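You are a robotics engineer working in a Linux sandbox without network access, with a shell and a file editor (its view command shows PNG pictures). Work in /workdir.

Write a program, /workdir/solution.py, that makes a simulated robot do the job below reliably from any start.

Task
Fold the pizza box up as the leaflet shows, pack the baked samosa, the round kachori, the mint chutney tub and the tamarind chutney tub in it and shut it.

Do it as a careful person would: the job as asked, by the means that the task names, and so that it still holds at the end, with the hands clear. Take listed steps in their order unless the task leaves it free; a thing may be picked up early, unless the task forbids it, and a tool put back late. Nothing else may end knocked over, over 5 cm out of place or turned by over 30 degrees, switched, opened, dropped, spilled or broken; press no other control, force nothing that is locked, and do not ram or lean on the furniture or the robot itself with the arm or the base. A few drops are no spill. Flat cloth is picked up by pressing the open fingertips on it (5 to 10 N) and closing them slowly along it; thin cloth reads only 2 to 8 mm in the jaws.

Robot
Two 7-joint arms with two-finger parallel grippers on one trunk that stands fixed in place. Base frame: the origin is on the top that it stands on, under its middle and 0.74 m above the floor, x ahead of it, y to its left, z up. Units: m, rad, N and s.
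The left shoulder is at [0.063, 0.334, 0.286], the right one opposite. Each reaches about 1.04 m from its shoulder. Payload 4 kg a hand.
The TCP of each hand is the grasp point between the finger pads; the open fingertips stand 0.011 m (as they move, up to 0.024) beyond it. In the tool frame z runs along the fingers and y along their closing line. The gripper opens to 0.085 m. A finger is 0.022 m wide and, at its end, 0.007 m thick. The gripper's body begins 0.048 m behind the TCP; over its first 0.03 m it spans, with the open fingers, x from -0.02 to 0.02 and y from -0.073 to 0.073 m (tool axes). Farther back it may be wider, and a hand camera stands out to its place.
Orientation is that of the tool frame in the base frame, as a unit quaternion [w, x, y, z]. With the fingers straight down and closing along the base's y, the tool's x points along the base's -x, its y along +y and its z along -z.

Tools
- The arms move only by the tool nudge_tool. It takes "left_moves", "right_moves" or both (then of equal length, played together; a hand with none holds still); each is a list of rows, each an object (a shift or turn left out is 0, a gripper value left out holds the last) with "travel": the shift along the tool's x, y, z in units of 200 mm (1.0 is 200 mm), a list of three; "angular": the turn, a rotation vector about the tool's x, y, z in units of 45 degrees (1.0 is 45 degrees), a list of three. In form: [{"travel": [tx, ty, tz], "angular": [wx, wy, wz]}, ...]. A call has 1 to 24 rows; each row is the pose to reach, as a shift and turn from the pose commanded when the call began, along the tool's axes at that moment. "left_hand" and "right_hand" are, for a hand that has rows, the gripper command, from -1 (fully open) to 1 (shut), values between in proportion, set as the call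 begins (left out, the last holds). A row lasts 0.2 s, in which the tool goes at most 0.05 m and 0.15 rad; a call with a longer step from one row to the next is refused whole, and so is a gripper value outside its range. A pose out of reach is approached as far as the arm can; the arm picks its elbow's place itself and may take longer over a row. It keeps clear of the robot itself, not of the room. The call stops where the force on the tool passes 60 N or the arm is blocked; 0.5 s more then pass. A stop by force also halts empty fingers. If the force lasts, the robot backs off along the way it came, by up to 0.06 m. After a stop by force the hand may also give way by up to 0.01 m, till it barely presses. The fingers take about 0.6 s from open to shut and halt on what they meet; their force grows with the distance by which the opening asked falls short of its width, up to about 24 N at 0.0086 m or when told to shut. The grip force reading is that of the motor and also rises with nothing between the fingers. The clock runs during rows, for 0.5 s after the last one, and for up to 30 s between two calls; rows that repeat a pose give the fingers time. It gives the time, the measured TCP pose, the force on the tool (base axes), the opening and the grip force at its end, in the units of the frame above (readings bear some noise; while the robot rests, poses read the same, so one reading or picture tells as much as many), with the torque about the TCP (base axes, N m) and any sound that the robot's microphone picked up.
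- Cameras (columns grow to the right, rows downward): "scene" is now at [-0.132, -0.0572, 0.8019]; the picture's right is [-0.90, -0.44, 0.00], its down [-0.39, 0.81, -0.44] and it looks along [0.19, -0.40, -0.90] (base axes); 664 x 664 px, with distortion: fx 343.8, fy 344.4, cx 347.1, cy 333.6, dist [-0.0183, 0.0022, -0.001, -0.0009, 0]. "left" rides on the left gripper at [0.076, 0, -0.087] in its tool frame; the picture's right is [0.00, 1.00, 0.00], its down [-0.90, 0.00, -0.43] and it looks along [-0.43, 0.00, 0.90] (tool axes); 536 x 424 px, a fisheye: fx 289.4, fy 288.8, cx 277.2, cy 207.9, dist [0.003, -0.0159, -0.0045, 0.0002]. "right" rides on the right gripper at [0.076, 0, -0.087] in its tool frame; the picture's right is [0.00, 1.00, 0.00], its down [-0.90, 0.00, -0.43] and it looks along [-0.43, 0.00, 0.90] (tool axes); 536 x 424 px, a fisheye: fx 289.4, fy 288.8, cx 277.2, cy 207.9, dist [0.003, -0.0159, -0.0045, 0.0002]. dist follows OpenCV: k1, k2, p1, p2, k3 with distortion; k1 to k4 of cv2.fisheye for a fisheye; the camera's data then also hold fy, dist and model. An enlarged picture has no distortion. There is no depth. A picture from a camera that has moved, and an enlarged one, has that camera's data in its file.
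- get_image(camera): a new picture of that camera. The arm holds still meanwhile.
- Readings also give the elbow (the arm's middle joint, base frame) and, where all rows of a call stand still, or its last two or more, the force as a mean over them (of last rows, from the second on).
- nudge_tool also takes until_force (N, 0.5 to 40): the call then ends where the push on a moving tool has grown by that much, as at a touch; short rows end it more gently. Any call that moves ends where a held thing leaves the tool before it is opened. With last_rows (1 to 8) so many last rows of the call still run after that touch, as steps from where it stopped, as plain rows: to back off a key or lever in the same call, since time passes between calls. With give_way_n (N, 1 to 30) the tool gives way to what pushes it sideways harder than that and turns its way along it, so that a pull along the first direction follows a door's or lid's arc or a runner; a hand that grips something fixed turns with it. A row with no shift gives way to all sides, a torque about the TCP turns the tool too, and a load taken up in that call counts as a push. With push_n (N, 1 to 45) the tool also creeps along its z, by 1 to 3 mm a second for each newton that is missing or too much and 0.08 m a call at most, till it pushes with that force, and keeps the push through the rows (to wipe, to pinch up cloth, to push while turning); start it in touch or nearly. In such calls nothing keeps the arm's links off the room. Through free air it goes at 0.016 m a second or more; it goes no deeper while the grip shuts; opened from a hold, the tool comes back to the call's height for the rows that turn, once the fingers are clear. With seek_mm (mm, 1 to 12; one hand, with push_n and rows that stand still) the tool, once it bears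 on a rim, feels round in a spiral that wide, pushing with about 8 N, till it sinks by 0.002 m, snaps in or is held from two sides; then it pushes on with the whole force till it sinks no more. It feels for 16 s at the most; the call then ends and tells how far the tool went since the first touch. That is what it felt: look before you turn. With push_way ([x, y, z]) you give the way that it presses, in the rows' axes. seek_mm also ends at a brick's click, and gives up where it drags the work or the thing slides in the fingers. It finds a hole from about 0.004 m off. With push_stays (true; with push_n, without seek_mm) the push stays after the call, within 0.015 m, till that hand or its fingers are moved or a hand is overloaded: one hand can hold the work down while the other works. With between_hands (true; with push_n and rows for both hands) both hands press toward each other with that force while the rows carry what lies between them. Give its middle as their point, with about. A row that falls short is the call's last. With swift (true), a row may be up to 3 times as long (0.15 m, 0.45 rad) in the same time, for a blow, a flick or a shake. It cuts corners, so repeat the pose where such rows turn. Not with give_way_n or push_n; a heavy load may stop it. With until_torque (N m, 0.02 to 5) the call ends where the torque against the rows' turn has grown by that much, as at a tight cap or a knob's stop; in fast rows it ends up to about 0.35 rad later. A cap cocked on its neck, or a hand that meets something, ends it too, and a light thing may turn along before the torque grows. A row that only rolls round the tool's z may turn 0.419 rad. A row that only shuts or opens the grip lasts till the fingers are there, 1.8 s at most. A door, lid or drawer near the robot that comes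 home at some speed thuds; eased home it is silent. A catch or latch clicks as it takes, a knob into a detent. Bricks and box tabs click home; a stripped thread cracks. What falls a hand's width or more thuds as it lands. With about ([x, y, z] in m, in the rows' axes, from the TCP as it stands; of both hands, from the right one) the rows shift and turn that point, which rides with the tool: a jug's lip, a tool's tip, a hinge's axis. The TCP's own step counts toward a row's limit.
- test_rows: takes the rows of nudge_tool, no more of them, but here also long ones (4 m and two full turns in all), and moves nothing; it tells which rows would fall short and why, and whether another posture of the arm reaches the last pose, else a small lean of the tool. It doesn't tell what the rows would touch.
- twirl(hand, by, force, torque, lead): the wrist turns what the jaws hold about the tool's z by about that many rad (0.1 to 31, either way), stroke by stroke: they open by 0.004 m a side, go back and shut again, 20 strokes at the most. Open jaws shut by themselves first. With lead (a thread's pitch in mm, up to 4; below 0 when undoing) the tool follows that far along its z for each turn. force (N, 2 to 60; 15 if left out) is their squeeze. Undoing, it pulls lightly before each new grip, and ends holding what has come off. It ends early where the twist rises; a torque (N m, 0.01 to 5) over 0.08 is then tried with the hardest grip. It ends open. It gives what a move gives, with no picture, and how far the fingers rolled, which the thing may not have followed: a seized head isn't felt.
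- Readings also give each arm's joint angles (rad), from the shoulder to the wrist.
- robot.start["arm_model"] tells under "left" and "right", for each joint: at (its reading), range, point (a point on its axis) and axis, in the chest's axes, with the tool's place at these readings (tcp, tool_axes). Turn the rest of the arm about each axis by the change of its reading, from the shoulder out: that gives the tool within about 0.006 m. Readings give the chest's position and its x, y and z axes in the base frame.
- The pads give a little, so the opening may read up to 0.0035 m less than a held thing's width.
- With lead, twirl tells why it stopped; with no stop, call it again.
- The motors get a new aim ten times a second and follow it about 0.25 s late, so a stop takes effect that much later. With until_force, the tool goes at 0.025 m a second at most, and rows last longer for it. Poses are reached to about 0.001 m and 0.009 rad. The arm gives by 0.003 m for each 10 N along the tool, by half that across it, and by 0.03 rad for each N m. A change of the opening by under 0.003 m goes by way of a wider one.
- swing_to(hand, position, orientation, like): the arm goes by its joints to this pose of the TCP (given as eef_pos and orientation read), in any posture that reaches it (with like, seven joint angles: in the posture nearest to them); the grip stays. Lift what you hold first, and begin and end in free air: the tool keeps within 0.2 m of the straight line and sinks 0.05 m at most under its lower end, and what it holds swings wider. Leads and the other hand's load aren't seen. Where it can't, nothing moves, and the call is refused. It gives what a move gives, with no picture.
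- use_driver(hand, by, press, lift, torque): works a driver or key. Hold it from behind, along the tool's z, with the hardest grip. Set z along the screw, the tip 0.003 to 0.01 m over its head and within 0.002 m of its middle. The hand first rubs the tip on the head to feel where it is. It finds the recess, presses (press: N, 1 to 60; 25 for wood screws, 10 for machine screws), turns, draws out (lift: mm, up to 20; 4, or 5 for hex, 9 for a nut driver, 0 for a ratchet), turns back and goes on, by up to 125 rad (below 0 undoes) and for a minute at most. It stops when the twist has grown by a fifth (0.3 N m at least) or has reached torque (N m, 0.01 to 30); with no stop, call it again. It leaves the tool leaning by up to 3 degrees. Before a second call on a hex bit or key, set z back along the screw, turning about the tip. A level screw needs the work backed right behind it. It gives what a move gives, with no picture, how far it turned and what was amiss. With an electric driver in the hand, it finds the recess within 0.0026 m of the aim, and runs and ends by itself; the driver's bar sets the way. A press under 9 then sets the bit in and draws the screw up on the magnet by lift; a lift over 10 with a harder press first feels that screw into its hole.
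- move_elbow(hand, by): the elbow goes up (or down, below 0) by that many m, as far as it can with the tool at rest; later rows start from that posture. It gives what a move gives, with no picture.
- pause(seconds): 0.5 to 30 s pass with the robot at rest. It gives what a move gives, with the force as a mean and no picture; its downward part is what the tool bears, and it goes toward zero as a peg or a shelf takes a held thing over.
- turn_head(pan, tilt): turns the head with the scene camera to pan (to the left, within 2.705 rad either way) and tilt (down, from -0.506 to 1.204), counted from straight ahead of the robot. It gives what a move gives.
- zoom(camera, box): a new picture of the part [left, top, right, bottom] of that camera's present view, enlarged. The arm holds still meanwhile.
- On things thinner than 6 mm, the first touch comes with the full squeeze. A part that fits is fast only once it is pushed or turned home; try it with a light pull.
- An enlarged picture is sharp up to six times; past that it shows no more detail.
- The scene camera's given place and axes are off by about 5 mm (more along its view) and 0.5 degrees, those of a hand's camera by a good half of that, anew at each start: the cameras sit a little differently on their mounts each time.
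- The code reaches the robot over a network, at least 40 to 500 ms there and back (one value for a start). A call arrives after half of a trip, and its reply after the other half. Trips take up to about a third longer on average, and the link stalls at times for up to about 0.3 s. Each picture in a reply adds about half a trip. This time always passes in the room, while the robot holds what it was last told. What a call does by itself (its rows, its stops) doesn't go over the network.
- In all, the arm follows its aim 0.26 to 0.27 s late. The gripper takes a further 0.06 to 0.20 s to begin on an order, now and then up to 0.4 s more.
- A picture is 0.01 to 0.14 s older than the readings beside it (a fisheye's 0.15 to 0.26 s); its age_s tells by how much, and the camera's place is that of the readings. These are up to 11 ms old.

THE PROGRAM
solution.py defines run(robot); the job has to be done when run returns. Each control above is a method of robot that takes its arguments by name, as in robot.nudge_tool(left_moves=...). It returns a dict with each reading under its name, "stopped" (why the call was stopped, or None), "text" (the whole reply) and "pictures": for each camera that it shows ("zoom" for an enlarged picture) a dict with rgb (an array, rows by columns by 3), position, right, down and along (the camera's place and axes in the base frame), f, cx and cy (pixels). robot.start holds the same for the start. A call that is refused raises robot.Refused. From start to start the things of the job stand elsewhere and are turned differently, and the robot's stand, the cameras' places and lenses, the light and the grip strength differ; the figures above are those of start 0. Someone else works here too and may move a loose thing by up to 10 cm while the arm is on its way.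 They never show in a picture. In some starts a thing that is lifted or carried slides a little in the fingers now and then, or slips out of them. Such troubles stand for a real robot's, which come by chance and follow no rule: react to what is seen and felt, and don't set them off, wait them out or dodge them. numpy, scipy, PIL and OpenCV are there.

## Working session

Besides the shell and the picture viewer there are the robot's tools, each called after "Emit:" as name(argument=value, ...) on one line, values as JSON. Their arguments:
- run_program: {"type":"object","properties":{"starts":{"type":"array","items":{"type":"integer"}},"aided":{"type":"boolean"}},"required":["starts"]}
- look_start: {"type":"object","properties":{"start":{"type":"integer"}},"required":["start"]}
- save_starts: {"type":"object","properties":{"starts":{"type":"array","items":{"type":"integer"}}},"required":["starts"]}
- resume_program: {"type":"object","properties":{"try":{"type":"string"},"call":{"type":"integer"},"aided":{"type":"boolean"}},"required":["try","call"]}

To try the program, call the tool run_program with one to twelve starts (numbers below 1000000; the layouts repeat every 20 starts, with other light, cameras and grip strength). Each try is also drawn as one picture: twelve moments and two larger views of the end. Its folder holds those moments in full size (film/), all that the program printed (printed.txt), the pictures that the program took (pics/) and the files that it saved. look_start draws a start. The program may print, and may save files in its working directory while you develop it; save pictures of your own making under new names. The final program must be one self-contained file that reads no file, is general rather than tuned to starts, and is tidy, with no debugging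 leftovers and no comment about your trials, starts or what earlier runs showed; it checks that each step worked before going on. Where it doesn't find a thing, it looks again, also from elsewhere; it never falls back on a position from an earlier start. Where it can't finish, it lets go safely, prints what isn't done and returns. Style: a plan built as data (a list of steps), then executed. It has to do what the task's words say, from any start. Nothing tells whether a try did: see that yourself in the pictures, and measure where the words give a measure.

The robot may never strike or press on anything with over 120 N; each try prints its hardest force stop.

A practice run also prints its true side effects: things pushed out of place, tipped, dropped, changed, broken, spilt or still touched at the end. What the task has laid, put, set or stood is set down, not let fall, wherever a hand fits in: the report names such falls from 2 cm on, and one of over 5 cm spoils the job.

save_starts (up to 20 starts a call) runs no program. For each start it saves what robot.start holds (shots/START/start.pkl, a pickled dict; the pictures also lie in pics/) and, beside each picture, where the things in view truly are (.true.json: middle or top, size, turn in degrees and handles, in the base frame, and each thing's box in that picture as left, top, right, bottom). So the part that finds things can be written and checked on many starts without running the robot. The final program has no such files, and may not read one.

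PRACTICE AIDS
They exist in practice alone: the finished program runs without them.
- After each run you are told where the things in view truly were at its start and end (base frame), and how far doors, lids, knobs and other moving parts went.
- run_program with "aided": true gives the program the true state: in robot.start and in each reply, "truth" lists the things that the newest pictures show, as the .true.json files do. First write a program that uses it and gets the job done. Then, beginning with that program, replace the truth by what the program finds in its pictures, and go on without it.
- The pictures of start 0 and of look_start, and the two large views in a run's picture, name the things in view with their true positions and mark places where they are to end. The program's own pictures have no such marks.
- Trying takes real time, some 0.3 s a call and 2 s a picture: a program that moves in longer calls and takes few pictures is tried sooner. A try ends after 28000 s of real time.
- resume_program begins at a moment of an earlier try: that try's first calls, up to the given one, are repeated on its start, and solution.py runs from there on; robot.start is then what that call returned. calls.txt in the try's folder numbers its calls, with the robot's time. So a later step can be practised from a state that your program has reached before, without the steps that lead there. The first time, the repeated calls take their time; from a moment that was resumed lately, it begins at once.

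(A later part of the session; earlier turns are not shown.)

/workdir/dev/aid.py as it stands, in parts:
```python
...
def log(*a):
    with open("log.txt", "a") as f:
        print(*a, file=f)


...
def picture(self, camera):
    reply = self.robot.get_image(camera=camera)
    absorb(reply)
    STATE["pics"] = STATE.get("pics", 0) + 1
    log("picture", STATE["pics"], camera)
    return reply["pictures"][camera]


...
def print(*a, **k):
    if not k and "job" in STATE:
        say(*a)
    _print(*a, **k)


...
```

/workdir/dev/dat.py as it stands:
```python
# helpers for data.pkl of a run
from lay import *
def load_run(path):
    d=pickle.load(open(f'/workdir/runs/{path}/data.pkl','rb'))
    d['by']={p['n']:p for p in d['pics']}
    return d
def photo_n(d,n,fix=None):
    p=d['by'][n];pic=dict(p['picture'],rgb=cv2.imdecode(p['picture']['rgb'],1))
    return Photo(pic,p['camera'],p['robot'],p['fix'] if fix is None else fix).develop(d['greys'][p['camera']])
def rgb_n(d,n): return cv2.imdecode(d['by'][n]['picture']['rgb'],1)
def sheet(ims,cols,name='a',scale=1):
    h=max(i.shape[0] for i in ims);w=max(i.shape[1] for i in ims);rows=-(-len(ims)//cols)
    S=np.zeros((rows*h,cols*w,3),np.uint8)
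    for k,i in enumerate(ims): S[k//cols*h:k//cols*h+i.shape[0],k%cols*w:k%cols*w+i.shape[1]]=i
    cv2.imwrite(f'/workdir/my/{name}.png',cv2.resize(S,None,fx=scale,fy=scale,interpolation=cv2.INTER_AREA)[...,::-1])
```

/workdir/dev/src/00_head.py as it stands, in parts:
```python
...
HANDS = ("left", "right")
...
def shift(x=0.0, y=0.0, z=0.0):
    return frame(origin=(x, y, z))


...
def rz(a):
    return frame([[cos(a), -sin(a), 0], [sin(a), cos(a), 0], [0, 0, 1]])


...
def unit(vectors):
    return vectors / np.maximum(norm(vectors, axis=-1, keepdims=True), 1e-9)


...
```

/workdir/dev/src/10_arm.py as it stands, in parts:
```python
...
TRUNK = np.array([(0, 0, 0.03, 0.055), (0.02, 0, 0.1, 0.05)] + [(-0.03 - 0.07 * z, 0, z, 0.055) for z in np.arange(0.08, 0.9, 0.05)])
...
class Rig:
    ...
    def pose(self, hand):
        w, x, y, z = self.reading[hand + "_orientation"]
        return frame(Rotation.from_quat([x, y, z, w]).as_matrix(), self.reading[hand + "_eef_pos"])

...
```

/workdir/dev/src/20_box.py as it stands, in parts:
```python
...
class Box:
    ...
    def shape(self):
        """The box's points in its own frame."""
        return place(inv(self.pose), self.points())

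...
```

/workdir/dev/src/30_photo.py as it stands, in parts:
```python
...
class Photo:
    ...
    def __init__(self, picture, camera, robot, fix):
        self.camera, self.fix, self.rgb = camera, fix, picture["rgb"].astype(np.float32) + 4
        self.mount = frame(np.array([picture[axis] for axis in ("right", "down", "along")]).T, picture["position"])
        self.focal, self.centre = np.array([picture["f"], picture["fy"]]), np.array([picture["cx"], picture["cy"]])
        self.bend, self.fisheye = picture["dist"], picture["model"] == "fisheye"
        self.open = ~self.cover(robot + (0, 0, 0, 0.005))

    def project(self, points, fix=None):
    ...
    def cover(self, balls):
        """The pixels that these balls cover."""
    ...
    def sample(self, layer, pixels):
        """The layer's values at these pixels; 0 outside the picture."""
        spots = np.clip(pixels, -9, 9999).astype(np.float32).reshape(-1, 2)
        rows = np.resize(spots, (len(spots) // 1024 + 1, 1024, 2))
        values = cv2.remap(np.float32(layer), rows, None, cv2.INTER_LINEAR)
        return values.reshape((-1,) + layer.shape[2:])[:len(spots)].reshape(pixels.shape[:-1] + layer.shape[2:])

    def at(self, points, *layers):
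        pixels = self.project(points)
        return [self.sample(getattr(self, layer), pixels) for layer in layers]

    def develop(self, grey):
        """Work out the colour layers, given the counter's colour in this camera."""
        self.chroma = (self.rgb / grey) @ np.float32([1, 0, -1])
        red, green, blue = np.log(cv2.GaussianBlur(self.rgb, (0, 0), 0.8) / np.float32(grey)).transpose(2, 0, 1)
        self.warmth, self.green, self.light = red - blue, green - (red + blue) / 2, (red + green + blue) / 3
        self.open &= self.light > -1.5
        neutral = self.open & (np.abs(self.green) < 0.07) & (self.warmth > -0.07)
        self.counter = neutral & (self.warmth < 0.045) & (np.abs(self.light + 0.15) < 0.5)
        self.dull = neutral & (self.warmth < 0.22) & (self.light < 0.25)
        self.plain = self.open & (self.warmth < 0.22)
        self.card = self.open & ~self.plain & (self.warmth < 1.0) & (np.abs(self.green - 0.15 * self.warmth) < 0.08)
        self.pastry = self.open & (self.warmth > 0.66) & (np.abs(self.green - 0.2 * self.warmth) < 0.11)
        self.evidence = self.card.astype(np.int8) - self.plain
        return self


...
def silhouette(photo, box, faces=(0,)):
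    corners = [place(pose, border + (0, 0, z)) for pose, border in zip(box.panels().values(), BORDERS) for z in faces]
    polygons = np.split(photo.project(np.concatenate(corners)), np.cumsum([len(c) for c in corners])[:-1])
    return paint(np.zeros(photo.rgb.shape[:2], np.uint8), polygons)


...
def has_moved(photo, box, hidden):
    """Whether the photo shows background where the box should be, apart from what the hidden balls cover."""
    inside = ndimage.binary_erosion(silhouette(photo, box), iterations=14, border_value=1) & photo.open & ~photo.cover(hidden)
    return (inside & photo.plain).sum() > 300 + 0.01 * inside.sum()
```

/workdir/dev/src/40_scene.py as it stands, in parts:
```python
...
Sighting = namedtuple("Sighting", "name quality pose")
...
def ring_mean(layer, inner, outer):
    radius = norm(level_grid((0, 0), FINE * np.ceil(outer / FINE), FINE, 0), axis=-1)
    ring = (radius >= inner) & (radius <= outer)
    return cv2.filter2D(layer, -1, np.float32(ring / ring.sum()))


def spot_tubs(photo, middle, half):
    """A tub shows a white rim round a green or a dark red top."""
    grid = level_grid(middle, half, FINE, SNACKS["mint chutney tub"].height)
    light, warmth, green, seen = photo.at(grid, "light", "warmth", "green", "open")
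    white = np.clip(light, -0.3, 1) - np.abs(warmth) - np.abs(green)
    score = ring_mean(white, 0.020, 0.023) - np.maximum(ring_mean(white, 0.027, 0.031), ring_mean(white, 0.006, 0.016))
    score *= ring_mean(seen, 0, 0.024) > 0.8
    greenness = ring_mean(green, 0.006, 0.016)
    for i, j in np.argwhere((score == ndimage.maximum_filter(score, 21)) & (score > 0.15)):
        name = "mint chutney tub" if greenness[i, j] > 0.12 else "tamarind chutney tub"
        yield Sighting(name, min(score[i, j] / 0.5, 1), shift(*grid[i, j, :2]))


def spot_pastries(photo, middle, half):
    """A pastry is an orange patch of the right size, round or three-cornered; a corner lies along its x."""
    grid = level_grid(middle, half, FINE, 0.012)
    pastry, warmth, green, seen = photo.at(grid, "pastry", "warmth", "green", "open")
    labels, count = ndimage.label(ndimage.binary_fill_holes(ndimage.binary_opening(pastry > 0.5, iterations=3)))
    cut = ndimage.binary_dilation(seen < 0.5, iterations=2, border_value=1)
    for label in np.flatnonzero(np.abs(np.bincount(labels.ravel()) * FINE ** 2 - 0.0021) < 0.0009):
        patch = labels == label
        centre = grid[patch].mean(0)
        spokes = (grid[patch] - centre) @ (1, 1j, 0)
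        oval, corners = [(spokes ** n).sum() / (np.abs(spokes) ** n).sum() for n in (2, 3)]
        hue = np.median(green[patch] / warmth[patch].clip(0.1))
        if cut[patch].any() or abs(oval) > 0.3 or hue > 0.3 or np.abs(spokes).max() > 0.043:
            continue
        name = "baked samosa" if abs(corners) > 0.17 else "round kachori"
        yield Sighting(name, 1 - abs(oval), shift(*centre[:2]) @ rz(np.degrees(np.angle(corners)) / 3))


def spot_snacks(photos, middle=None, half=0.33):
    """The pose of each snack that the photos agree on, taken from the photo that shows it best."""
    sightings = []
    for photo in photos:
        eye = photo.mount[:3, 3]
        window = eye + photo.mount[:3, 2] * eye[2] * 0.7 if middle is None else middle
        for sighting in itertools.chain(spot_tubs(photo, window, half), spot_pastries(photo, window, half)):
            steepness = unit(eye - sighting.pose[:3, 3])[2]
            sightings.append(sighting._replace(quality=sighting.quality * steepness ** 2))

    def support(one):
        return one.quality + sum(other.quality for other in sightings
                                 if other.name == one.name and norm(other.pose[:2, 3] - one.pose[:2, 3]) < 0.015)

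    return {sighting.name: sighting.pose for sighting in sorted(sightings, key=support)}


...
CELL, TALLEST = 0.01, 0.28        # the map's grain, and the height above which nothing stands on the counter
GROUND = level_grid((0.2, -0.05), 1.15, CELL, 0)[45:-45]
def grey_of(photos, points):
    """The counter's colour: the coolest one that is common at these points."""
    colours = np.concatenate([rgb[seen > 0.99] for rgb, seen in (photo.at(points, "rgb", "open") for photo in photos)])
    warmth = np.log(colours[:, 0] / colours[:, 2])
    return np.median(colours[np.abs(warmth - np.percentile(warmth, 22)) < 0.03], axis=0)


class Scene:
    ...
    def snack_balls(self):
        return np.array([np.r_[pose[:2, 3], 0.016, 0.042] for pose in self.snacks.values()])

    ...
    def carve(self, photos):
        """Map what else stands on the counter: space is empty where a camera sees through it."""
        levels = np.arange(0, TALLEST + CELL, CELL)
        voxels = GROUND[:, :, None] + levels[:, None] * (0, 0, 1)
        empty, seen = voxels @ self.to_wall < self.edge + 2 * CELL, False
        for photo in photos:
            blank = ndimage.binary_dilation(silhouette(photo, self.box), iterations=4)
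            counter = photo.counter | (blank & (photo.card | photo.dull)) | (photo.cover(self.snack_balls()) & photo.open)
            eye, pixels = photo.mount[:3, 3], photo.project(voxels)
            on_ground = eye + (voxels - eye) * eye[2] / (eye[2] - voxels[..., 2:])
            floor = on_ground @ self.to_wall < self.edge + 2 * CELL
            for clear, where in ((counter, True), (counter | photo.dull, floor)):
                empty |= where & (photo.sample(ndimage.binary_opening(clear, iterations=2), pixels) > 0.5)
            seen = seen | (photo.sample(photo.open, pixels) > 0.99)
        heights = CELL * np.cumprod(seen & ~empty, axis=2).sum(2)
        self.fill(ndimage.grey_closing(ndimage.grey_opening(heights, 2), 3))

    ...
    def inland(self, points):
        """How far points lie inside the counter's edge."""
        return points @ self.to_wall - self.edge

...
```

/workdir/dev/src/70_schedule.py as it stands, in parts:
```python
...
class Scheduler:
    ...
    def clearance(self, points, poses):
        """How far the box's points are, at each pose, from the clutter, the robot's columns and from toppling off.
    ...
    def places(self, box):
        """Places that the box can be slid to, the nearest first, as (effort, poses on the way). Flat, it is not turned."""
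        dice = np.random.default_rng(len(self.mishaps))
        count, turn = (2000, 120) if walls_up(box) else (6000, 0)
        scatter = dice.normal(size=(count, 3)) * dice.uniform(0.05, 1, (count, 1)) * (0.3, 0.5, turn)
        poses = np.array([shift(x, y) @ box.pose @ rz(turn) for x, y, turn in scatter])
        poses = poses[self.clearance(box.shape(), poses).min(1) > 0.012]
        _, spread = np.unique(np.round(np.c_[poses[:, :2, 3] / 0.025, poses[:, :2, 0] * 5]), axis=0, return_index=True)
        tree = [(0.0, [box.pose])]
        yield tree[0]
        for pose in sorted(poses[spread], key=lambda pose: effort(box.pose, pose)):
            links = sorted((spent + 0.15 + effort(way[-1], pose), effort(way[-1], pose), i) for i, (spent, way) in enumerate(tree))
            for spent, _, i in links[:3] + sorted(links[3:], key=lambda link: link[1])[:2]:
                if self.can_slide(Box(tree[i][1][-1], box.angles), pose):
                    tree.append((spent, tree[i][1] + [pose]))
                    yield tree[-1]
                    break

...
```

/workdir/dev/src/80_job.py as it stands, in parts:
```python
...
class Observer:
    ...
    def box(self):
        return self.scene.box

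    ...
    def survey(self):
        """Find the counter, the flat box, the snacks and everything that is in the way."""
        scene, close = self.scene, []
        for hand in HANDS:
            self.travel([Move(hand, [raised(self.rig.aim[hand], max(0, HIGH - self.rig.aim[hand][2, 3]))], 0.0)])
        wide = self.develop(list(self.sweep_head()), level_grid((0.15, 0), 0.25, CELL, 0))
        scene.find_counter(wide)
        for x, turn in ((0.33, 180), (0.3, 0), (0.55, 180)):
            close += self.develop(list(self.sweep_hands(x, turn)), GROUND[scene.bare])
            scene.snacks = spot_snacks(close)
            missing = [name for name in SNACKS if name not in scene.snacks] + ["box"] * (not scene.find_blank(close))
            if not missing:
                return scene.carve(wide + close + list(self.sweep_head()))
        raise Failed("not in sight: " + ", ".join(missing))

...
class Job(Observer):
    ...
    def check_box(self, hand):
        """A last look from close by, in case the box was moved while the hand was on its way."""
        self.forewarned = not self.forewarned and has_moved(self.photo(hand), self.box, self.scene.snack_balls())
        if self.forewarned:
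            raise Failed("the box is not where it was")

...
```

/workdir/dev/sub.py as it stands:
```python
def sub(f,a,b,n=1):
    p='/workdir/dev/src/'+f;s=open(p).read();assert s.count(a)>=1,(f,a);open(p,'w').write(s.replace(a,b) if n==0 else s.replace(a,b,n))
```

```bash
cd /workdir/dev; cp -r src src_042; cat > /tmp/ed.py <<'EOF'
from sub import sub
# --- memory and over-exposure
sub('30_photo.py','self.camera, self.fix, self.rgb = camera, fix, picture["rgb"].astype(np.float32) + 4','self.camera, self.fix, self.rgb = camera, fix, picture["rgb"]')
sub('30_photo.py','''        self.chroma = (self.rgb / grey) @ np.float32([1, 0, -1])
        red, green, blue = np.log(cv2.GaussianBlur(self.rgb, (0, 0), 0.8) / np.float32(grey)).transpose(2, 0, 1)
''','''        colours = (self.rgb + np.float32(4)) / np.float32(grey + 4)
        self.chroma, self.glare = colours @ np.float32([1, 0, -1]), self.rgb[..., 0] > 252
        red, green, blue = np.log(cv2.GaussianBlur(colours, (0, 0), 0.8)).transpose(2, 0, 1)
''')
sub('30_photo.py','''        self.plain = self.open & (self.warmth < 0.22)
''','''        self.plain = self.open & (self.warmth < 0.22) & ~(self.glare & (self.green > 0.06))
''')
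sub('40_scene.py','''    warmth = np.log(colours[:, 0] / colours[:, 2])''','''    warmth = np.log((colours[:, 0] + 4) / (colours[:, 2] + 4))''')
# --- snacks
sub('40_scene.py','''    greenness = ring_mean(green, 0.006, 0.016)
    for i, j in np.argwhere((score == ndimage.maximum_filter(score, 21)) & (score > 0.15)):
        name = "mint chutney tub" if greenness[i, j] > 0.12 else "tamarind chutney tub"
        yield Sighting(name, min(score[i, j] / 0.5, 1), shift(*grid[i, j, :2]))
''','''    for i, j in np.argwhere((score == ndimage.maximum_filter(score, 21)) & (score > 0.26)):
        top = norm(grid - grid[i, j], axis=-1) < 0.016
        greenness, redness = np.median(green[top]), np.median(warmth[top])
        for name, fits in (("mint chutney tub", greenness > max(0.22, redness)),
                           ("tamarind chutney tub", -0.27 < greenness < 0 and redness > 0.13)):
            if fits:
                yield Sighting(name, min(score[i, j] / 0.5, 1), shift(*grid[i, j, :2]))
''')
sub('40_scene.py','''    pastry, warmth, green, seen = photo.at(grid, "pastry", "warmth", "green", "open")
    labels, count =''','''    pastry, light, warmth, green, glare, seen = photo.at(grid, "pastry", "light", "warmth", "green", "glare", "open")
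    labels, _ =''')
sub('40_scene.py','''        hue = np.median(green[patch] / warmth[patch].clip(0.1))
        if cut[patch].any() or abs(oval) > 0.3 or hue > 0.3 or np.abs(spokes).max() > 0.043:
            continue
        name = "baked samosa" if abs(corners) > 0.17 else "round kachori"
        yield Sighting(name, 1 - abs(oval), shift(*centre[:2]) @ rz(np.degrees(np.angle(corners)) / 3))
''','''        crust = patch & (glare <= np.percentile(glare[patch], 20))
        hue = np.median(green[crust] / warmth[crust].clip(0.1))
        pitted = light[patch][np.abs(spokes) < 0.008].min(initial=9) < np.median(light[patch]) - 0.45
        if cut[patch].any() or pitted or abs(oval) > 0.3 or np.abs(spokes).max() > 0.043 or np.median(warmth[crust]) < 0.72:
            continue
        name, hues = ("baked samosa", (0.05, 0.22)) if abs(corners) > 0.17 else ("round kachori", (0.12, 0.29))
        if hues[0] < hue < hues[1]:
            yield Sighting(name, 1 - abs(oval), shift(*centre[:2]) @ rz(np.degrees(np.angle(corners)) / 3))
''')
sub('40_scene.py','''            steepness = unit(eye - sighting.pose[:3, 3])[2]
            sightings.append(sighting._replace(quality=sighting.quality * steepness ** 2))
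''','''            trust = unit(eye - sighting.pose[:3, 3])[2] ** 2 * (1 if photo.camera in HANDS else 0.3)
            sightings.append(sighting._replace(quality=sighting.quality * trust))
''')
sub('40_scene.py','one.pose[:2, 3]) < 0.015)','one.pose[:2, 3]) < 0.025)')
sub('40_scene.py','''        levels = np.arange(0, TALLEST + CELL, CELL)
        voxels = GROUND[:, :, None] + levels[:, None] * (0, 0, 1)
        empty, seen = voxels @ self.to_wall < self.edge + 2 * CELL, False
        for photo in photos:
            blank = ndimage.binary_dilation(silhouette(photo, self.box), iterations=4)
            counter = photo.counter | (blank & (photo.card | photo.dull)) | (photo.cover(self.snack_balls()) & photo.open)
            eye, pixels = photo.mount[:3, 3], photo.project(voxels)
            on_ground = eye + (voxels - eye) * eye[2] / (eye[2] - voxels[..., 2:])
            floor = on_ground @ self.to_wall < self.edge + 2 * CELL
            for clear, where in ((counter, True), (counter | photo.dull, floor)):
                empty |= where & (photo.sample(ndimage.binary_opening(clear, iterations=2), pixels) > 0.5)
            seen = seen | (photo.sample(photo.open, pixels) > 0.99)
        heights = CELL * np.cumprod(seen & ~empty, axis=2).sum(2)
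''','''        levels = np.arange(0, TALLEST + CELL, CELL)
        seen, empty = np.zeros((2, len(levels)) + self.bare.shape, bool)
        for photo in photos:
            blank = ndimage.binary_dilation(silhouette(photo, self.box), iterations=4)
            counter = photo.counter | (blank & (photo.card | photo.dull)) | (photo.cover(self.snack_balls()) & photo.open)
            layers = np.float32(np.dstack([ndimage.binary_opening(clear, iterations=2) for clear in (counter, counter | photo.dull)] + [photo.open]))
            eye = photo.mount[:3, 3]
            for level, z in enumerate(levels):
                to_counter, to_floor, in_view = photo.sample(layers, photo.project(GROUND + (0, 0, z))).transpose(2, 0, 1)
                off_the_edge = self.inland(eye + (GROUND - eye) * eye[2] / (eye[2] - z)) < 2 * CELL
                empty[level] |= (to_counter > 0.5) | (off_the_edge & (to_floor > 0.5))
                seen[level] |= in_view > 0.99
        heights = CELL * np.cumprod(seen & ~empty, axis=0).sum(0) * (self.inland(GROUND) > 2 * CELL)
''')
sub('30_photo.py','cv2.remap(np.float32(layer), rows','cv2.remap(np.asarray(layer, np.float32), rows')
sub('80_job.py','scene.snacks = spot_snacks(close)','scene.snacks = spot_snacks(wide + close)')
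sub('80_job.py','has_moved(self.photo(hand), self.box, self.scene.snack_balls())','has_moved(self.photo(hand), self.box, np.r_[self.scene.snack_balls(), TRUNK + (0, 0, 0, 0.02)])')
sub('70_schedule.py','poses = poses[self.clearance(box.shape(), poses).min(1) > 0.012]','poses = np.concatenate([part[self.clearance(box.shape(), part).min(1) > 0.012] for part in np.array_split(poses, 10)])')
EOF
python3 /tmp/ed.py; cat > t35.py <<'EOF'
from dat import *
import sys,glob
rows=[]
for path in sys.argv[1:]:
    d=load_run(path); d['greys']={k:v-4 for k,v in d['greys'].items()} if path<'043' else d['greys']
    for n,p in d['by'].items():
        if n>45: continue
        ph=photo_n(d,n,d['fixes'][p['camera']]);eye=ph.mount[:3,3];win=eye+ph.mount[:3,2]*eye[2]*0.7
        for s in itertools.chain(spot_tubs(ph,win,0.33),spot_pastries(ph,win,0.33)):
            t=p['truth'].get(s.name);err=norm(s.pose[:2,3]-t['centre'][:2]) if t else 9
            other=min([(norm(s.pose[:2,3]-v['centre'][:2]),k) for k,v in p['truth'].items() if 'centre' in v])
            rows.append((path[-3:],n,s.name[:5],round(float(s.quality),2),round(float(unit(eye-s.pose[:3,3])[2]),2),round(1000*err),s.pose[:2,3].round(2),other[1],p['camera']))
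    ps=[photo_n(d,n) for n in sorted(d['by'])[:11]]
    T=d['by'][11]['truth']
    print(path,{k[:5]:round(1000*norm(v[:2,3]-T[k]['centre'][:2])) for k,v in spot_snacks(ps).items() if k in T},flush=True)
for nm in ('baked','round','mint ','tamar'):
    g=[r for r in rows if r[2]==nm and r[5]<22];b=[r for r in rows if r[2]==nm and r[5]>=22]
    print(nm,len(g),'head',sum(r[-1]=='scene' for r in g),'bad',len(b))
    for r in b[:10]: print('    ',*r)
EOF
ls ../runs/040_*/data.pkl | wc -l; time OMP_NUM_THREADS=1 python3 t35.py $(cd ../runs; ls -d 040_*/data.pkl | cut -d/ -f1)
```

```text
10
040_start100 {'mint ': 2, 'tamar': 2, 'baked': 6, 'round': 3}
040_start101 {'tamar': 0, 'mint ': 7, 'baked': 11, 'round': 7}
040_start102 {'tamar': 5, 'mint ': 6, 'baked': 7, 'round': 2}
040_start105 {'tamar': 1, 'mint ': 1, 'baked': 7, 'round': 0}
040_start106 {'tamar': 3, 'mint ': 4, 'round': 5, 'baked': 6}
040_start107 {'tamar': 4, 'mint ': 1, 'baked': 6, 'round': 2}
040_start108 {'tamar': 5, 'mint ': 4, 'round': 13, 'baked': 11}
040_start111 {'tamar': 11, 'mint ': 10, 'baked': 7, 'round': 9}
040_start114 {'mint ': 2, 'tamar': 2, 'round': 1, 'baked': 7}
040_start119 {'tamar': 1, 'mint ': 1, 'baked': 7, 'round': 1}
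baked 64 head 15 bad 9
     100 4 baked 0.87 0.87 484 [0.17 0.05] pistachio kulfi cone left
     100 6 baked 0.82 0.77 534 [0.17 0.1 ] jamun kulfi cone left
     100 19 baked 0.74 0.77 152 [ 0.32 -0.36] round kachori right
     100 27 baked 0.72 0.84 338 [0.17 0.11] jamun kulfi cone left
     100 33 baked 0.72 0.84 338 [0.17 0.11] jamun kulfi cone left
     101 2 baked 0.74 0.93 211 [0.22 0.11] mango kulfi cone scene
     101 14 baked 0.89 0.88 343 [0.18 0.25] pistachio kulfi cone left
     108 2 baked 0.95 0.91 22 [ 0.26 -0.07] baked samosa scene
     114 1 baked 0.83 0.91 374 [ 0.22 -0.09] mango kulfi cone scene
round 62 head 18 bad 5
     101 18 round 0.92 0.95 885 [0.3  0.74] stick holder left
     105 2 round 0.96 0.89 754 [0.18 0.3 ] pistachio kulfi cone scene
     105 3 round 0.97 0.89 752 [0.18 0.29] pistachio kulfi cone scene
     114 2 round 0.72 0.92 163 [ 0.22 -0.1 ] mango kulfi cone scene
     114 13 round 0.75 0.92 162 [ 0.22 -0.1 ] mango kulfi cone scene
mint  113 head 26 bad 149
     100 2 mint  0.35 0.94 312 [0.19 0.04] pistachio kulfi cone scene
     100 3 mint  0.36 0.92 301 [0.19 0.03] pistachio kulfi cone scene
     100 3 mint  0.34 0.91 300 [0.23 0.04] pistachio kulfi cone scene
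     100 4 mint  0.37 0.77 175 [ 0.15 -0.13] mango kulfi cone left
     100 6 mint  0.31 0.85 454 [0.2  0.19] jamun kulfi cone left
     100 8 mint  0.3 0.67 1192 [0.05 0.91] stick holder left
     100 12 mint  0.37 0.92 303 [0.19 0.03] pistachio kulfi cone scene
     100 12 mint  0.34 0.91 297 [0.23 0.03] pistachio kulfi cone scene
     100 13 mint  0.33 0.94 320 [0.19 0.05] pistachio kulfi cone scene
     100 13 mint  0.42 0.94 186 [ 0.19 -0.09] mango kulfi cone scene
tamar 92 head 20 bad 596
     100 1 tamar 0.37 0.92 185 [ 0.19 -0.17] mint chutney tub scene
     100 1 tamar 0.37 0.92 245 [ 0.19 -0.11] chocolate kulfi cone scene
     100 1 tamar 0.32 0.9 289 [ 0.26 -0.06] pink cone lid scene
     100 2 tamar 0.31 0.95 713 [-0.16  0.24] pistachio kulfi cone scene
     100 2 tamar 0.38 0.95 705 [-0.13  0.26] pistachio kulfi cone scene
     100 2 tamar 0.34 0.99 526 [-0.04  0.1 ] pistachio kulfi cone scene
     100 2 tamar 0.3 0.9 658 [0.15 0.31] pistachio kulfi cone scene
     100 2 tamar 0.34 0.92 187 [ 0.19 -0.16] mint chutney tub scene
     100 2 tamar 0.37 0.94 269 [ 0.19 -0.08] chocolate kulfi cone scene
     100 2 tamar 0.32 0.94 332 [ 0.19 -0.02] chocolate kulfi cone sceneTraceback (most recent call last):
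  File "/tmp/ed.py", line 1, in <module>
    from sub import sub
ModuleNotFoundError: No module named 'sub'

real	0m53.208s
user	0m53.934s
sys	0m1.360s
```

```bash
cd /workdir/dev; PYTHONPATH=. python3 /tmp/ed.py && time OMP_NUM_THREADS=1 python3 t35.py $(cd ../runs; ls -d 040_*/data.pkl | cut -d/ -f1)
```

```text
040_start100 {'baked': 6, 'tamar': 2, 'mint ': 2, 'round': 3}
040_start101 {'round': 7, 'mint ': 0, 'baked': 14, 'tamar': 0}
040_start102 {'mint ': 4, 'baked': 7, 'round': 2, 'tamar': 2}
040_start105 {'round': 0, 'baked': 7, 'mint ': 1, 'tamar': 1}
040_start106 {'round': 5, 'mint ': 4, 'baked': 6, 'tamar': 3}
040_start107 {'baked': 5, 'mint ': 2, 'round': 2, 'tamar': 4}
040_start108 {'round': 3, 'tamar': 5, 'baked': 11, 'mint ': 4}
040_start111 {'round': 6, 'baked': 13, 'mint ': 6, 'tamar': 5}
040_start114 {'round': 1, 'baked': 7, 'tamar': 2, 'mint ': 2}
040_start119 {'baked': 7, 'round': 1, 'tamar': 1, 'mint ': 1}
baked 63 head 15 bad 3
     100 19 baked 0.74 0.77 153 [ 0.32 -0.36] round kachori right
     102 12 baked 0.79 0.88 293 [0.21 0.32] mango kulfi cone scene
     108 2 baked 0.95 0.91 22 [ 0.26 -0.07] baked samosa scene
round 62 head 18 bad 2
     105 2 round 0.96 0.89 754 [0.18 0.3 ] pistachio kulfi cone scene
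     105 3 round 0.97 0.89 752 [0.18 0.29] pistachio kulfi cone scene
mint  94 head 24 bad 0
tamar 90 head 20 bad 1
     114 26 tamar 0.53 0.8 30 [ 0.1  -0.21] tamarind chutney tub right
real	0m48.022s
user	0m49.317s
sys	0m1.230s
```

```bash
cd /workdir/runs; ls 039_start3 036_start3 038_start3; wc -l 039_start3/log.txt 036_start3/log.txt 038_start3/log.txt 2>/dev/null; grep -n "##" 036_start3/log.txt | cut -c1-150 | head -60
```

```text
036_start3:
calls.txt
film
film.png
log.txt
pics
printed.txt
shots.pkl
solution.py

038_start3:
calls.txt
film
film.png
log.txt
pics
printed.txt
shots.pkl
solution.py

039_start3:
calls.txt
film
film.png
log.txt
pics
printed.txt
shots.pkl
solution.py
  163 039_start3/log.txt
  264 036_start3/log.txt
  202 038_start3/log.txt
  629 total
```

```bash
cd /workdir/runs; cut -c1-125 038_start3/log.txt | sed -n 1,125p | grep -v "move_e\|picture" | sed 's/ rt[0-9.]*//; s/nudge_ //; s/  */ /g' | cut -c1-105
```

```text
289.1 nudge l n14 tip [ 74.4 538.2 299. ] F [-0.2 -0.8 -0.6] O [-0.5 -0.1 0. ] w 0.0 q [-0.58 0.2 -0.8 1.
290.8 nudge r n5 tip [ 45. -70.3 80.6] F [-0.1 0. -0.7] O [-0.1 -0.7 -0.5] w 0.0002 q [ 0.92 0.44 0.79 2.
292.8 nudge r n7 tip [ 45.5 -71.5 5.1] F [-4.3 -4.6 34.6] O [-0.3 0.4 -0.6] w 0.0002 q [ 0.69 0.64 0.51 2
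293.6 nudge r n1 tip [ 45.6 -71.5 5. ] F [-2.7 1. 39.3] O [ 0.4 0.2 -0.1] w 0.0002 q [ 0.67 0.63 0.5 2.36
299.1 nudge l n24 tip [142.1 100.8 84.8] F [-0.3 0.5 -0.2] O [-2.2 1.7 40.1] w 0.0 q [ 0.44 0.8 -0.29 1.5
302.7 nudge l n15 tip [ 75.1 129.9 14.6] F [-0.9 -0.2 0.8] O [-3.2 1.5 39.1] w 0.0 q [ 0.49 0.82 -0.23 1.
306.3 nudge l n15 tip [65.3 61.8 13.1] F [0.5 0.3 0.1] O [-2.4 0.4 39.1] w 0.0 q [ 0.88 0.85 0.17 1.71 -1
307.1 nudge l n1 tip [71.7 59.5 14. ] F [-0.6 1.5 0.7] O [-2.6 0.5 39.6] w 0.0 q [ 0.88 0.86 0.18 1.69 -1
313.7 pause r n0 tip [ 46. -71.6 5. ] F [-2.6 0. 39. ] O [-0.5 0.2 -0.1] w 0.0002 q [ 0.67 0.63 0.5 2.36 
317.5 nudge l n15 tip [ 62.9 124.4 85.7] F [-0.3 0.6 0.1] O [-3.2 1.3 39.3] w 0.0 q [ 0.67 0.64 -0. 1.84 
319.2 nudge r n5 tip [ 47.9 -70.2 80.1] F [-0.3 0.4 0. ] O [-0.1 0.2 0.5] w 0.0002 q [ 0.92 0.45 0.79 2.2
320.6 nudge r n1 tip [ 47.8 -70. 79.6] F [ 0.4 -0.1 0.6] O [0. 0.3 0.5] w 0.0002 q [ 0.92 0.45 0.79 2.29 
322.5 nudge r n7 tip [ 45.1 -70.7 4.8] F [-5.2 -2.8 38.1] O [ 1. -0.5 -1.5] w 0.0002 q [ 0.69 0.64 0.52 2
325.2 nudge l n6 tip [-141.8 100.1 84. ] F [-0.6 -0.1 0.5] O [-4.8 -2.9 37.7] w 0.0 q [ 1.28 0.5 0.13 2.0
329.5 nudge l n15 tip [-75.5 130.6 11.9] F [-0.6 -0.2 0.8] O [-5.3 -1.5 37.6] w 0.0 q [ 0.79 0.7 -0.29 2.
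333.1 nudge l n15 tip [-66.3 62.7 11. ] F [0.8 0.6 0.8] O [-4.6 -2.4 38.5] w 0.0 q [ 0.71 0.84 -0.53 1.83
333.9 nudge l n1 tip [-72.8 58.3 11.2] F [-0.3 0. 0.2] O [-5.2 -2.7 37.4] w 0.0 q [ 0.74 0.83 -0.53 1.82 
340.5 pause r n0 tip [ 45.8 -70.6 4.8] F [-4.3 -2.7 36.6] O [ 1.2 -0.1 -0.1] w 0.0002 q [ 0.69 0.64 0.51 
344.2 nudge l n15 tip [-66.4 123.1 83.2] F [-1. -0.6 0.7] O [-4.5 -2.6 37.7] w 0.0 q [ 0.7 0.57 -0.4 1.96
345.7 nudge r n4 tip [ 46.1 -70.5 80.7] F [-0.2 -0.8 -0.3] O [-0.7 -0.1 0.8] w 0.0002 q [ 0.92 0.45 0.81 
348.0 nudge l n6 tip [40.5 41.8 85.5] F [-0.3 -0.5 1.3] O [-0.1 0.1 -0.6] w 0.0 q [ 0.33 0.86 -0.73 1.77 
349.9 nudge l n7 tip [40. 41.1 9. ] F [-1.2 4.5 16.4] O [-0.1 0.9 0.4] w 0.0 q [ 0.4 0.99 -0.61 1.8 0.38 
351.1 nudge l n3 tip [40. 41.1 8.8] F [-5.4 5.7 41.5] O [-0.1 -0.1 1.5] w 0.0 q [ 0.39 1. -0.61 1.82 0.39
353.2 nudge r n6 tip [ 0.1 -226.3 80.7] F [ 1. 0. -0.8] O [-4.6 5.8 41.2] w 0.0002 q [ 0.08 0.41 0.68 2.2
355.2 nudge r n7 tip [ 0. -225. -0.1] F [1. 0.9 4.1] O [-4.6 5.7 39.4] w 0.0002 q [-0.14 0.61 0.4 2.3 -0.
356.8 nudge r n5 tip [ -0.4 -215.5 0.1] F [ -1.5 -11.7 5. ] O [-4.5 7. 40.3] w 0.0002 q [-0.1 0.6 0.4 2.
360.1 nudge r n13 tip [ -1.9 -221.5 -0.1] F [-2.4 0.4 8.6] O [-4.8 5.4 40.9] w 0.0002 q [-0.14 0.61 0.4 2
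362.6 nudge r n9 tip [ -0.8 -154.1 92.4] F [ 1.2 -2.9 3. ] O [-4.2 6. 40.9] w 0.0002 q [ 0.37 0.34 0.74 2
366.1 nudge r n14 tip [ -0.9 -39.6 36.8] F [-0.2 -0.4 3.2] O [-4. 6. 40.] w 0.0002 q [ 0.58 0.48 0.54 2.3
367.6 nudge r n5 tip [ -2.3 -64.1 6.9] F [1.4 3.4 0.1] O [-4.4 5.8 40.2] w 0.0002 q [ 0.38 0.56 0.4 2.39 
368.6 nudge l n2 tip [38.2 44.5 9.3] F [ 0.1 -15.3 31.2] O [ 0.4 2.9 -0.5] w 0.0 q [ 0.37 1. -0.62 1.84 0
369.4 nudge l n1 tip [38.3 44.6 9.1] F [-0.5 -9.1 41. ] O [ 1.2 2.4 -0.8] w 0.0 q [ 0.38 1. -0.61 1.84 0.
370.3 nudge r n1 tip [ -1.7 -70.9 6.4] F [-0.5 3.6 -1.7] O [-1.4 -8.6 40.3] w 0.0002 q [ 0.36 0.56 0.39 2
371.6 nudge r n3 tip [ -2.9 -76.2 13.9] F [ 0.8 11. -2.8] O [-1.1 -9.1 40.3] w 0.0002 q [ 0.36 0.54 0.43 
373.5 nudge r n6 tip [ -3.7 -68.5 77.2] F [-0.1 0.7 -0.1] O [-1.1 -8.3 40.8] w 0.0002 q [ 0.64 0.37 0.71 
374.6 nudge l n2 tip [38.3 42.7 9.1] F [ 1.4 -1.8 33.1] O [ 0.4 0.5 -0.5] w 0.0 q [ 0.39 0.99 -0.6 1.83 0
375.4 nudge l n1 tip [38.3 42.7 9.1] F [ 0.7 -2.9 26.8] O [0.2 0. 0.2] w 0.0 q [ 0.39 0.99 -0.61 1.83 0.3
377.2 nudge r n6 tip [ -2.2 -92.5 53.5] F [-1.9 -0.6 9.6] O [ 0.7 -2. 26.3] w 0.0002 q [ 0.48 0.43 0.62 2
378.1 nudge r n1 tip [ -2.2 -92.7 53. ] F [-1.8 0. 17.5] O [ 1.2 -2.3 26.4] w 0.0002 q [ 0.48 0.44 0.62 2
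379.1 pause r n0 tip [ -2.2 -92.7 52.8] F [-1.6 0.2 17.6] O [ 1.2 -1.6 25.7] w 0.0002 q [ 0.48 0.44 0.62 
380.4 nudge r n3 tip [ -2.5 -91.4 120.7] F [-0.1 -0.2 -0.8] O [ 2.4 -2.7 27.1] w 0.0002 q [ 0.68 0.25 0.8
382.9 nudge l n9 tip [35.7 42.2 83.8] F [ 0. -0.2 0.4] O [ 0.4 -0.2 -0.1] w 0.0 q [ 0.34 0.85 -0.72 1.78 
386.9 nudge l n16 tip [ 0.6 60.8 245.4] F [-0.1 -0.4 -0.3] O [0.6 0.2 0.2] w 0.0 q [ 0.7 0.86 -0.94 0.93 
388.0 pause r n0 tip [ -2.5 -91.4 120.4] F [ 0. -1.1 0.1] O [ 1.1 1.1 -0.8] w 0.0002 q [ 0.68 0.25 0.82 2
390.7 nudge r n6 tip [ 71.8 -64.8 297.1] F [ 0.5 0.2 -0.1] O [-0.4 0.4 -0.6] w 0.0002 q [ 0.84 0.16 0.9 1
393.9 nudge l n12 tip [-97.6 3.2 79.7] F [-0.1 0. 1.4] O [-0.3 -0.6 0.4] w 0.0402 q [ 0.99 0.93 -0.55 1.1
394.9 nudge l n2 tip [-96.7 2.9 22.9] F [ 0.1 -0.7 1.1] O [0.5 0.2 0.7] w 0.0402 q [ 1. 1. -0.51 1.23 0.5
396.1 nudge l n1 tip [-96.9 3.5 20.7] F [ 0.2 -0.1 -0.5] O [-0.4 -0.3 -0.1] w 0.0027 q [ 1. 1. -0.51 1.23
397.8 nudge l n5 tip [-98.3 -82.1 20.9] F [0.4 0.5 2. ] O [ 0. -0.4 -0.3] w 0.0027 q [ 1.13 1.19 -0.5 0.7
399.0 nudge l n1 tip [-98.5 -81.6 21.6] F [0.2 0.1 0.6] O [0.6 0. 0.2] w 0.0401 q [ 1.13 1.19 -0.5 0.77 0
400.0 nudge l n2 tip [-98.2 -81.9 79.2] F [ 0.3 -0.5 -0.6] O [-0.3 0.1 0. ] w 0.0401 q [ 1.14 1.13 -0.5 0
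405.5 nudge l n17 tip [ 81.3 625.2 301.3] F [0.1 0.6 0.6] O [ 0.2 -0.5 0.7] w 0.0401 q [-0.9 0.55 -1.56 1
408.4 nudge r n12 tip [ 0.1 57.4 245.8] F [-0.3 0.2 -0.1] O [ 0.2 -0.9 -1.1] w 0.0002 q [ 0.87 -0.02 0.65
409.5 pause r n0 tip [ 0.3 57.4 245.8] F [-0.2 -0.1 -0.5] O [-1. 0.8 -0.3] w 0.0002 q [ 0.87 -0.02 0.65 2
411.8 move_ l n0 tip [ 81.2 625.4 301.4] F [-0.8 0.7 -0.3] O [ 0.4 0.6 -1. ] w 0.0401 q [-0.66 0.23 -0.92
415.0 nudge r n10 tip [ 46. -33.5 81.6] F [0.3 0. 0.2] O [-0.7 -0.2 0.4] w 0.0002 q [-0.28 0.36 0.09 2.28
417.0 nudge r n7 tip [ 46.4 -33.5 4.8] F [-3.8 -1.2 31.1] O [-0.7 0.1 0.6] w 0.0002 q [-0.47 0.6 -0.17 2.
417.8 nudge r n1 tip [ 46.3 -33.6 4.8] F [ 1. 0.3 37.2] O [ 0. 0.3 -0.2] w 0.0002 q [-0.51 0.61 -0.21 2.3
422.2 nudge l n18 tip [ 16.3 508.5 190.3] F [-0.2 0.3 0.6] O [ 1.3 -0.1 37.6] w 0.0 q [ 0.01 0.28 -0.5 1.
426.4 nudge l n18 tip [-45.8 393.6 84. ] F [-0.4 0.2 -0.9] O [ 0.1 1.5 38.8] w 0.0 q [ 0.7 0.5 -0.01 1.96
428.4 nudge l n7 tip [-47.3 394.1 0.6] F [ 0.9 -1.2 1.3] O [ 0.5 0.3 39.1] w 0.0 q [ 0.69 0.69 -0.02 2.02
429.8 nudge l n4 tip [-48.2 384.4 1. ] F [ 1. 11.6 2.5] O [ 0.8 1.3 37.6] w 0.0 q [ 0.73 0.7 -0.01 1.98 -
431.7 nudge l n6 tip [-49.7 346.4 124.9] F [-4.5 11.1 6.4] O [ 0.2 0.7 38. ] w 0.0 q [ 0.8 0.49 -0. 1.79 
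434.4 nudge l n9 tip [-48.2 412.4 27.7] F [-0.2 -0.4 0.1] O [ 0.1 0.6 37.6] w 0.0 q [-0.35 0.87 -0.74 2.3
438.5 nudge l n13 tip [-49.4 219.4 219.6] F [-0.3 0.5 -0.4] O [ 0.3 0.1 37.5] w 0.0 q [ 0.25 0.39 -0.6 1.
441.4 nudge l n11 tip [-47.8 12.4 240.7] F [-0.3 1.3 0.1] O [ 0. -0.1 37.7] w 0.0 q [ 0.78 0.66 -0.38 1.3
445.4 nudge l n16 tip [-48.7 341.5 233.2] F [0.3 0.2 0.3] O [ 0.7 -0.1 38.5] w 0.0 q [-0.18 0.23 -0.69 2.
447.1 nudge r n5 tip [ 46.1 -31.8 79.7] F [-0.4 0.6 0. ] O [ 0.2 -1.1 0.5] w 0.0002 q [-0.29 0.36 0.08 2.
450.2 nudge r n10 tip [ -2.5 59.6 304.9] F [-0.3 0.3 -0.5] O [-1.2 0.9 -0.2] w 0.0002 q [ 0.35 -0.06 0.12
451.3 pause r n0 tip [ -2.1 59.4 304.5] F [1.5 0. 1.2] O [-0.2 0. -0.2] w 0.0002 q [ 0.35 -0.06 0.12 1.85
456.8 nudge l n21 tip [ -6.3 164.7 123.7] F [0.4 0.3 0.5] O [0.3 0.5 0.5] w 0.0 q [ 1.5 0.75 0. 1.68 1.04
459.4 nudge l n10 tip [ -6.8 232.9 10.2] F [-4.9 3.2 24.9] O [ 0.6 -1.1 0.2] w 0.0 q [ 1.58 0.92 0.12 1.9
460.4 nudge l n2 tip [ -6.8 232.9 10.2] F [ 0.6 -0.9 33.4] O [ 0.7 0.4 -0.5] w 0.0 q [ 1.59 0.93 0.13 1.9
461.1 nudge l n1 tip [ -6.8 232.9 10.2] F [-1.8 2.9 42.8] O [0.6 0.2 0.6] w 0.0 q [ 1.6 0.93 0.13 1.95 1.
463.4 nudge r n7 tip [153.1 228.6 82.1] F [ 0.1 -0.5 -0.1] O [-1.5 1.7 42.6] w 0.0002 q [ 0.54 0.65 0.07 
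465.5 nudge r n7 tip [149.5 218.3 -1.5] F [0.2 0.4 0.3] O [-0.2 2.3 42.3] w 0.0002 q [ 0.53 0.79 0.05 1.7
467.1 nudge r n5 tip [140.1 218.3 -0.2] F [ 9.7 -1.4 0.5] O [-1.2 2.6 42.8] w 0.0002 q [ 0.55 0.76 0.06 1
468.1 nudge r n2 tip [139.8 218.3 1.1] F [16.6 -1. 0.1] O [-1.7 2.8 41.8] w 0.0002 q [ 0.55 0.76 0.06 1.7
471.2 nudge r n12 tip [144.8 218.8 -2. ] F [ 0.4 0.4 -0.1] O [-2.1 1.3 42.5] w 0.0002 q [ 0.53 0.78 0.05 
473.7 nudge r n9 tip [115. 218.9 30.5] F [5.9 1.2 0.7] O [-2. 3.1 42.9] w 0.0002 q [ 0.57 0.68 0.06 1.81 
476.0 nudge r n8 tip [ 65.6 218.3 11.7] F [2.1 0.5 3.6] O [-1.3 2.1 42. ] w 0.0002 q [ 0.63 0.66 0.06 1.9
476.8 nudge r n1 tip [ 65.3 218.3 8.3] F [-1.8 0.2 3.3] O [-1.7 3.1 42.2] w 0.0002 q [ 0.62 0.67 0.05 1.9
477.5 nudge r n1 tip [ 65.4 218.2 6.7] F [-0.9 -1.6 10.2] O [-1. 2.5 43. ] w 0.0002 q [ 0.63 0.67 0.05 1.
478.3 nudge r n1 tip [ 65.4 218.3 6.6] F [-2.7 -3.3 11.7] O [-1.3 1.8 42. ] w 0.0002 q [ 0.63 0.67 0.05 1
479.1 nudge r n1 tip [ 65.5 218.3 6.6] F [-1.9 -3.2 13.8] O [-1.8 1.8 43. ] w 0.0002 q [ 0.62 0.67 0.05 1
482.7 pause r n0 tip [ 65.5 218.3 6.6] F [-2.4 -2.8 14.8] O [-2.1 2. 43.1] w 0.0002 q [ 0.62 0.67 0.05 1.
485.6 nudge r n11 tip [141.5 220. 102.5] F [-0.9 0.4 0.8] O [-1.2 2.3 43.4] w 0.0002 q [ 0.55 0.6 0.07 1.
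488.5 nudge l n11 tip [ -6.6 157.6 122.6] F [1. 0.7 0.1] O [-0.5 0. 0.2] w 0.0 q [ 1.5 0.75 0.01 1.69 1.0
490.7 nudge r n7 tip [ 0.5 59.4 305.7] F [-0.2 0.2 0.3] O [ 0. -0.3 -0.3] w 0.0002 q [ 0.38 -0.05 0.13 1.
491.8 pause r n0 tip [ 0.8 59.7 305.3] F [-0.5 0.3 0. ] O [-0.1 0.4 -0.4] w 0.0002 q [ 0.39 -0.04 0.13 1.
497.1 nudge l n19 tip [ 1.2 243.1 146.2] F [-0.5 -0.1 0.2] O [ 0. -0.3 0.5] w 0.0 q [ 0.63 0.64 -0.6 1.55
501.4 nudge l n19 tip [ 6.4 191.8 106.7] F [-0.3 0. 0.8] O [0.5 0.6 0.6] w 0.0 q [ 0.51 1.4 -1.11 0.57 0.
504.0 nudge l n10 tip [ 7.8 231.4 10.2] F [-3. 6.2 22.6] O [ 0.4 -0.5 0.8] w 0.0 q [ 0.4 1.51 -1.09 0.76 
505.0 nudge l n2 tip [ 7.7 231.6 10.1] F [-0.2 -4.6 33.8] O [ 0.6 0.3 -0.5] w 0.0 q [ 0.38 1.5 -1.1 0.78 
505.8 nudge l n1 tip [ 7.8 231.5 10. ] F [ 1.3 2.1 42. ] O [-0.7 0.5 0. ] w 0.0 q [ 0.38 1.5 -1.09 0.78 0
511.1 nudge r n23 tip [-149.6 228.4 81.3] F [0.6 0.4 0. ] O [ 0.7 1.3 41.3] w 0.0002 q [ 0.8 0.3 -0.32 2.
513.2 nudge r n7 tip [-147.4 220.2 -0.1] F [ 0.7 -1.1 7.3] O [ 1. 1.1 41.3] w 0.0002 q [ 0.97 0.56 -0.11 
514.9 nudge r n5 tip [-139.7 220.2 0. ] F [-20.9 4.2 6.7] O [ 1.6 2.2 41.7] w 0.0002 q [ 0.89 0.56 -0.16 
517.8 nudge r n11 tip [-144. 220.6 -0.2] F [ 0.6 -0.4 0.8] O [ 3. 0.4 42.2] w 0.0002 q [ 0.95 0.56 -0.12 
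520.2 nudge r n9 tip [-118.9 220.2 32.9] F [-6.7 1.5 2.7] O [ 3.3 0.5 41.5] w 0.0002 q [ 0.75 0.47 -0.25 
522.5 nudge r n8 tip [-66.9 220.4 12.2] F [-1.7 0. 3.8] O [ 3.2 0.6 41.7] w 0.0002 q [ 0.65 0.57 -0.23 2.
523.3 nudge r n1 tip [-66.3 220.2 8.7] F [ 1.1 -1.1 3.9] O [ 2.1 0.7 41. ] w 0.0002 q [ 0.66 0.58 -0.22 2
524.1 nudge r n1 tip [-65.7 220.2 7.1] F [ 0.6 -1.8 8.6] O [ 3. 0.6 41.3] w 0.0002 q [ 0.66 0.58 -0.21 2.
525.0 nudge r n1 tip [-65.7 220.3 7. ] F [-0.7 -1.9 12.2] O [ 3.8 1.8 41.2] w 0.0002 q [ 0.67 0.58 -0.21 
528.5 pause r n0 tip [-65.8 220.3 7. ] F [-0.6 -2.4 11.7] O [ 3. 1. 40.7] w 0.0002 q [ 0.67 0.58 -0.21 2.
531.5 nudge r n11 tip [-146.5 221.2 100.6] F [ 0.3 0. -0.3] O [ 2.1 1.5 42.2] w 0.0002 q [ 0.72 0.26 -0.3
534.3 nudge l n11 tip [ 2.9 184.7 108.7] F [ 0.4 0.6 -1. ] O [-1. -0.8 0.4] w 0.0 q [ 0.51 1.4 -1.11 0.57
539.9 nudge r n24 tip [ -0.1 58.1 306.5] F [ 0.4 -0.4 1.3] O [ 0.7 -0.4 -0.5] w 0.0002 q [ 0.21 -0.04 -0.
541.0 pause r n0 tip [ -0.3 58.4 306.2] F [1. 0.5 0. ] O [-0.9 0.2 -0.8] w 0.0002 q [ 0.21 -0.04 -0.03 1.
543.7 move_ l n0 tip [ 3.1 193.2 108.3] F [-0.7 -0.1 -0.2] O [ 0.2 -0.8 -0.1] w 0.0 q [ 0.66 1.25 -0.25 0
549.0 nudge l n17 tip [ 77.2 624.7 295.2] F [ 0.2 0.6 -0.4] O [-0.3 -0.1 -0.4] w 0.0 q [ 0.38 0.13 0.34 1
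552.1 nudge r n13 tip [-12.5 135.2 199.4] F [0.1 0.1 0.6] O [-0.2 -0.7 0.4] w 0.0002 q [ 0.11 0.34 -0.09 
555.1 nudge r n12 tip [-21.1 196. 103.2] F [-0.5 0.7 -0.9] O [ 0.6 -0.3 0.5] w 0.0002 q [-0.11 0.83 -0.44
557.7 nudge r n10 tip [-21.4 234.7 10.2] F [-0.7 -4.2 30.3] O [ 0.5 -0.7 0.5] w 0.0002 q [-0.03 1.04 -0.4
558.5 nudge r n1 tip [-21.4 234.6 10.2] F [-0.6 -2.2 36.3] O [ 0. -0.4 -0.1] w 0.0002 q [-0.02 1.04 -0.43
559.3 nudge r n1 tip [-21.4 234.7 10.1] F [-0.8 0.2 38.3] O [-0.1 -0.1 0.6] w 0.0002 q [-0.03 1.04 -0.43 
564.6 nudge l n23 tip [ 0.6 393.5 81. ] F [-0.5 0.5 0.1] O [-0.3 -0.2 39.2] w 0.0 q [ 1.21 0.53 0.65 2.01
566.7 nudge l n7 tip [ 0.2 387.5 -0.3] F [-0.7 0.5 1.4] O [-1. -0.8 37.9] w 0.0 q [ 1.09 0.7 0.49 2.07 -0
568.3 nudge l n5 tip [ 1.4 378.4 0.2] F [-0.4 16.2 11.5] O [-0.6 0.4 38.7] w 0.0 q [ 1.12 0.71 0.52 2.04 
571.4 nudge l n12 tip [ 0. 383.8 0. ] F [-1.5 -0.9 4. ] O [ 0.7 0. 38.9] w 0.0 q [ 1.09 0.7 0.49 2.07 -0.
573.9 nudge l n9 tip [ -0.9 352.2 32.7] F [-0.3 4.7 2.3] O [ 1.1 -0.4 37.9] w 0.0 q [ 1.21 0.66 0.58 1.98
575.4 nudge l n4 tip [ 0.1 326.3 34.3] F [-2.3 2.5 0.7] O [ 1.3 0. 38.4] w 0.0 q [ 1.24 0.69 0.58 1.9 -0.
577.7 nudge l n8 tip [ 0.9 383.5 102.7] F [-0.9 -0.4 -0.1] O [ 1. -0.9 39. ] w 0.0 q [ 1.24 0.49 0.68 1.9
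580.6 nudge r n11 tip [-20.8 190.6 104.4] F [ 0.2 0.9 -0.3] O [-0.1 0.4 -0.1] w 0.0002 q [-0.12 0.82 -0.4
584.0 nudge r n13 tip [ -9.8 121. 207.7] F [ 0.9 -0.1 0.6] O [ 0.6 -0.1 -0.1] w 0.0002 q [ 0.11 0.3 -0.08
```

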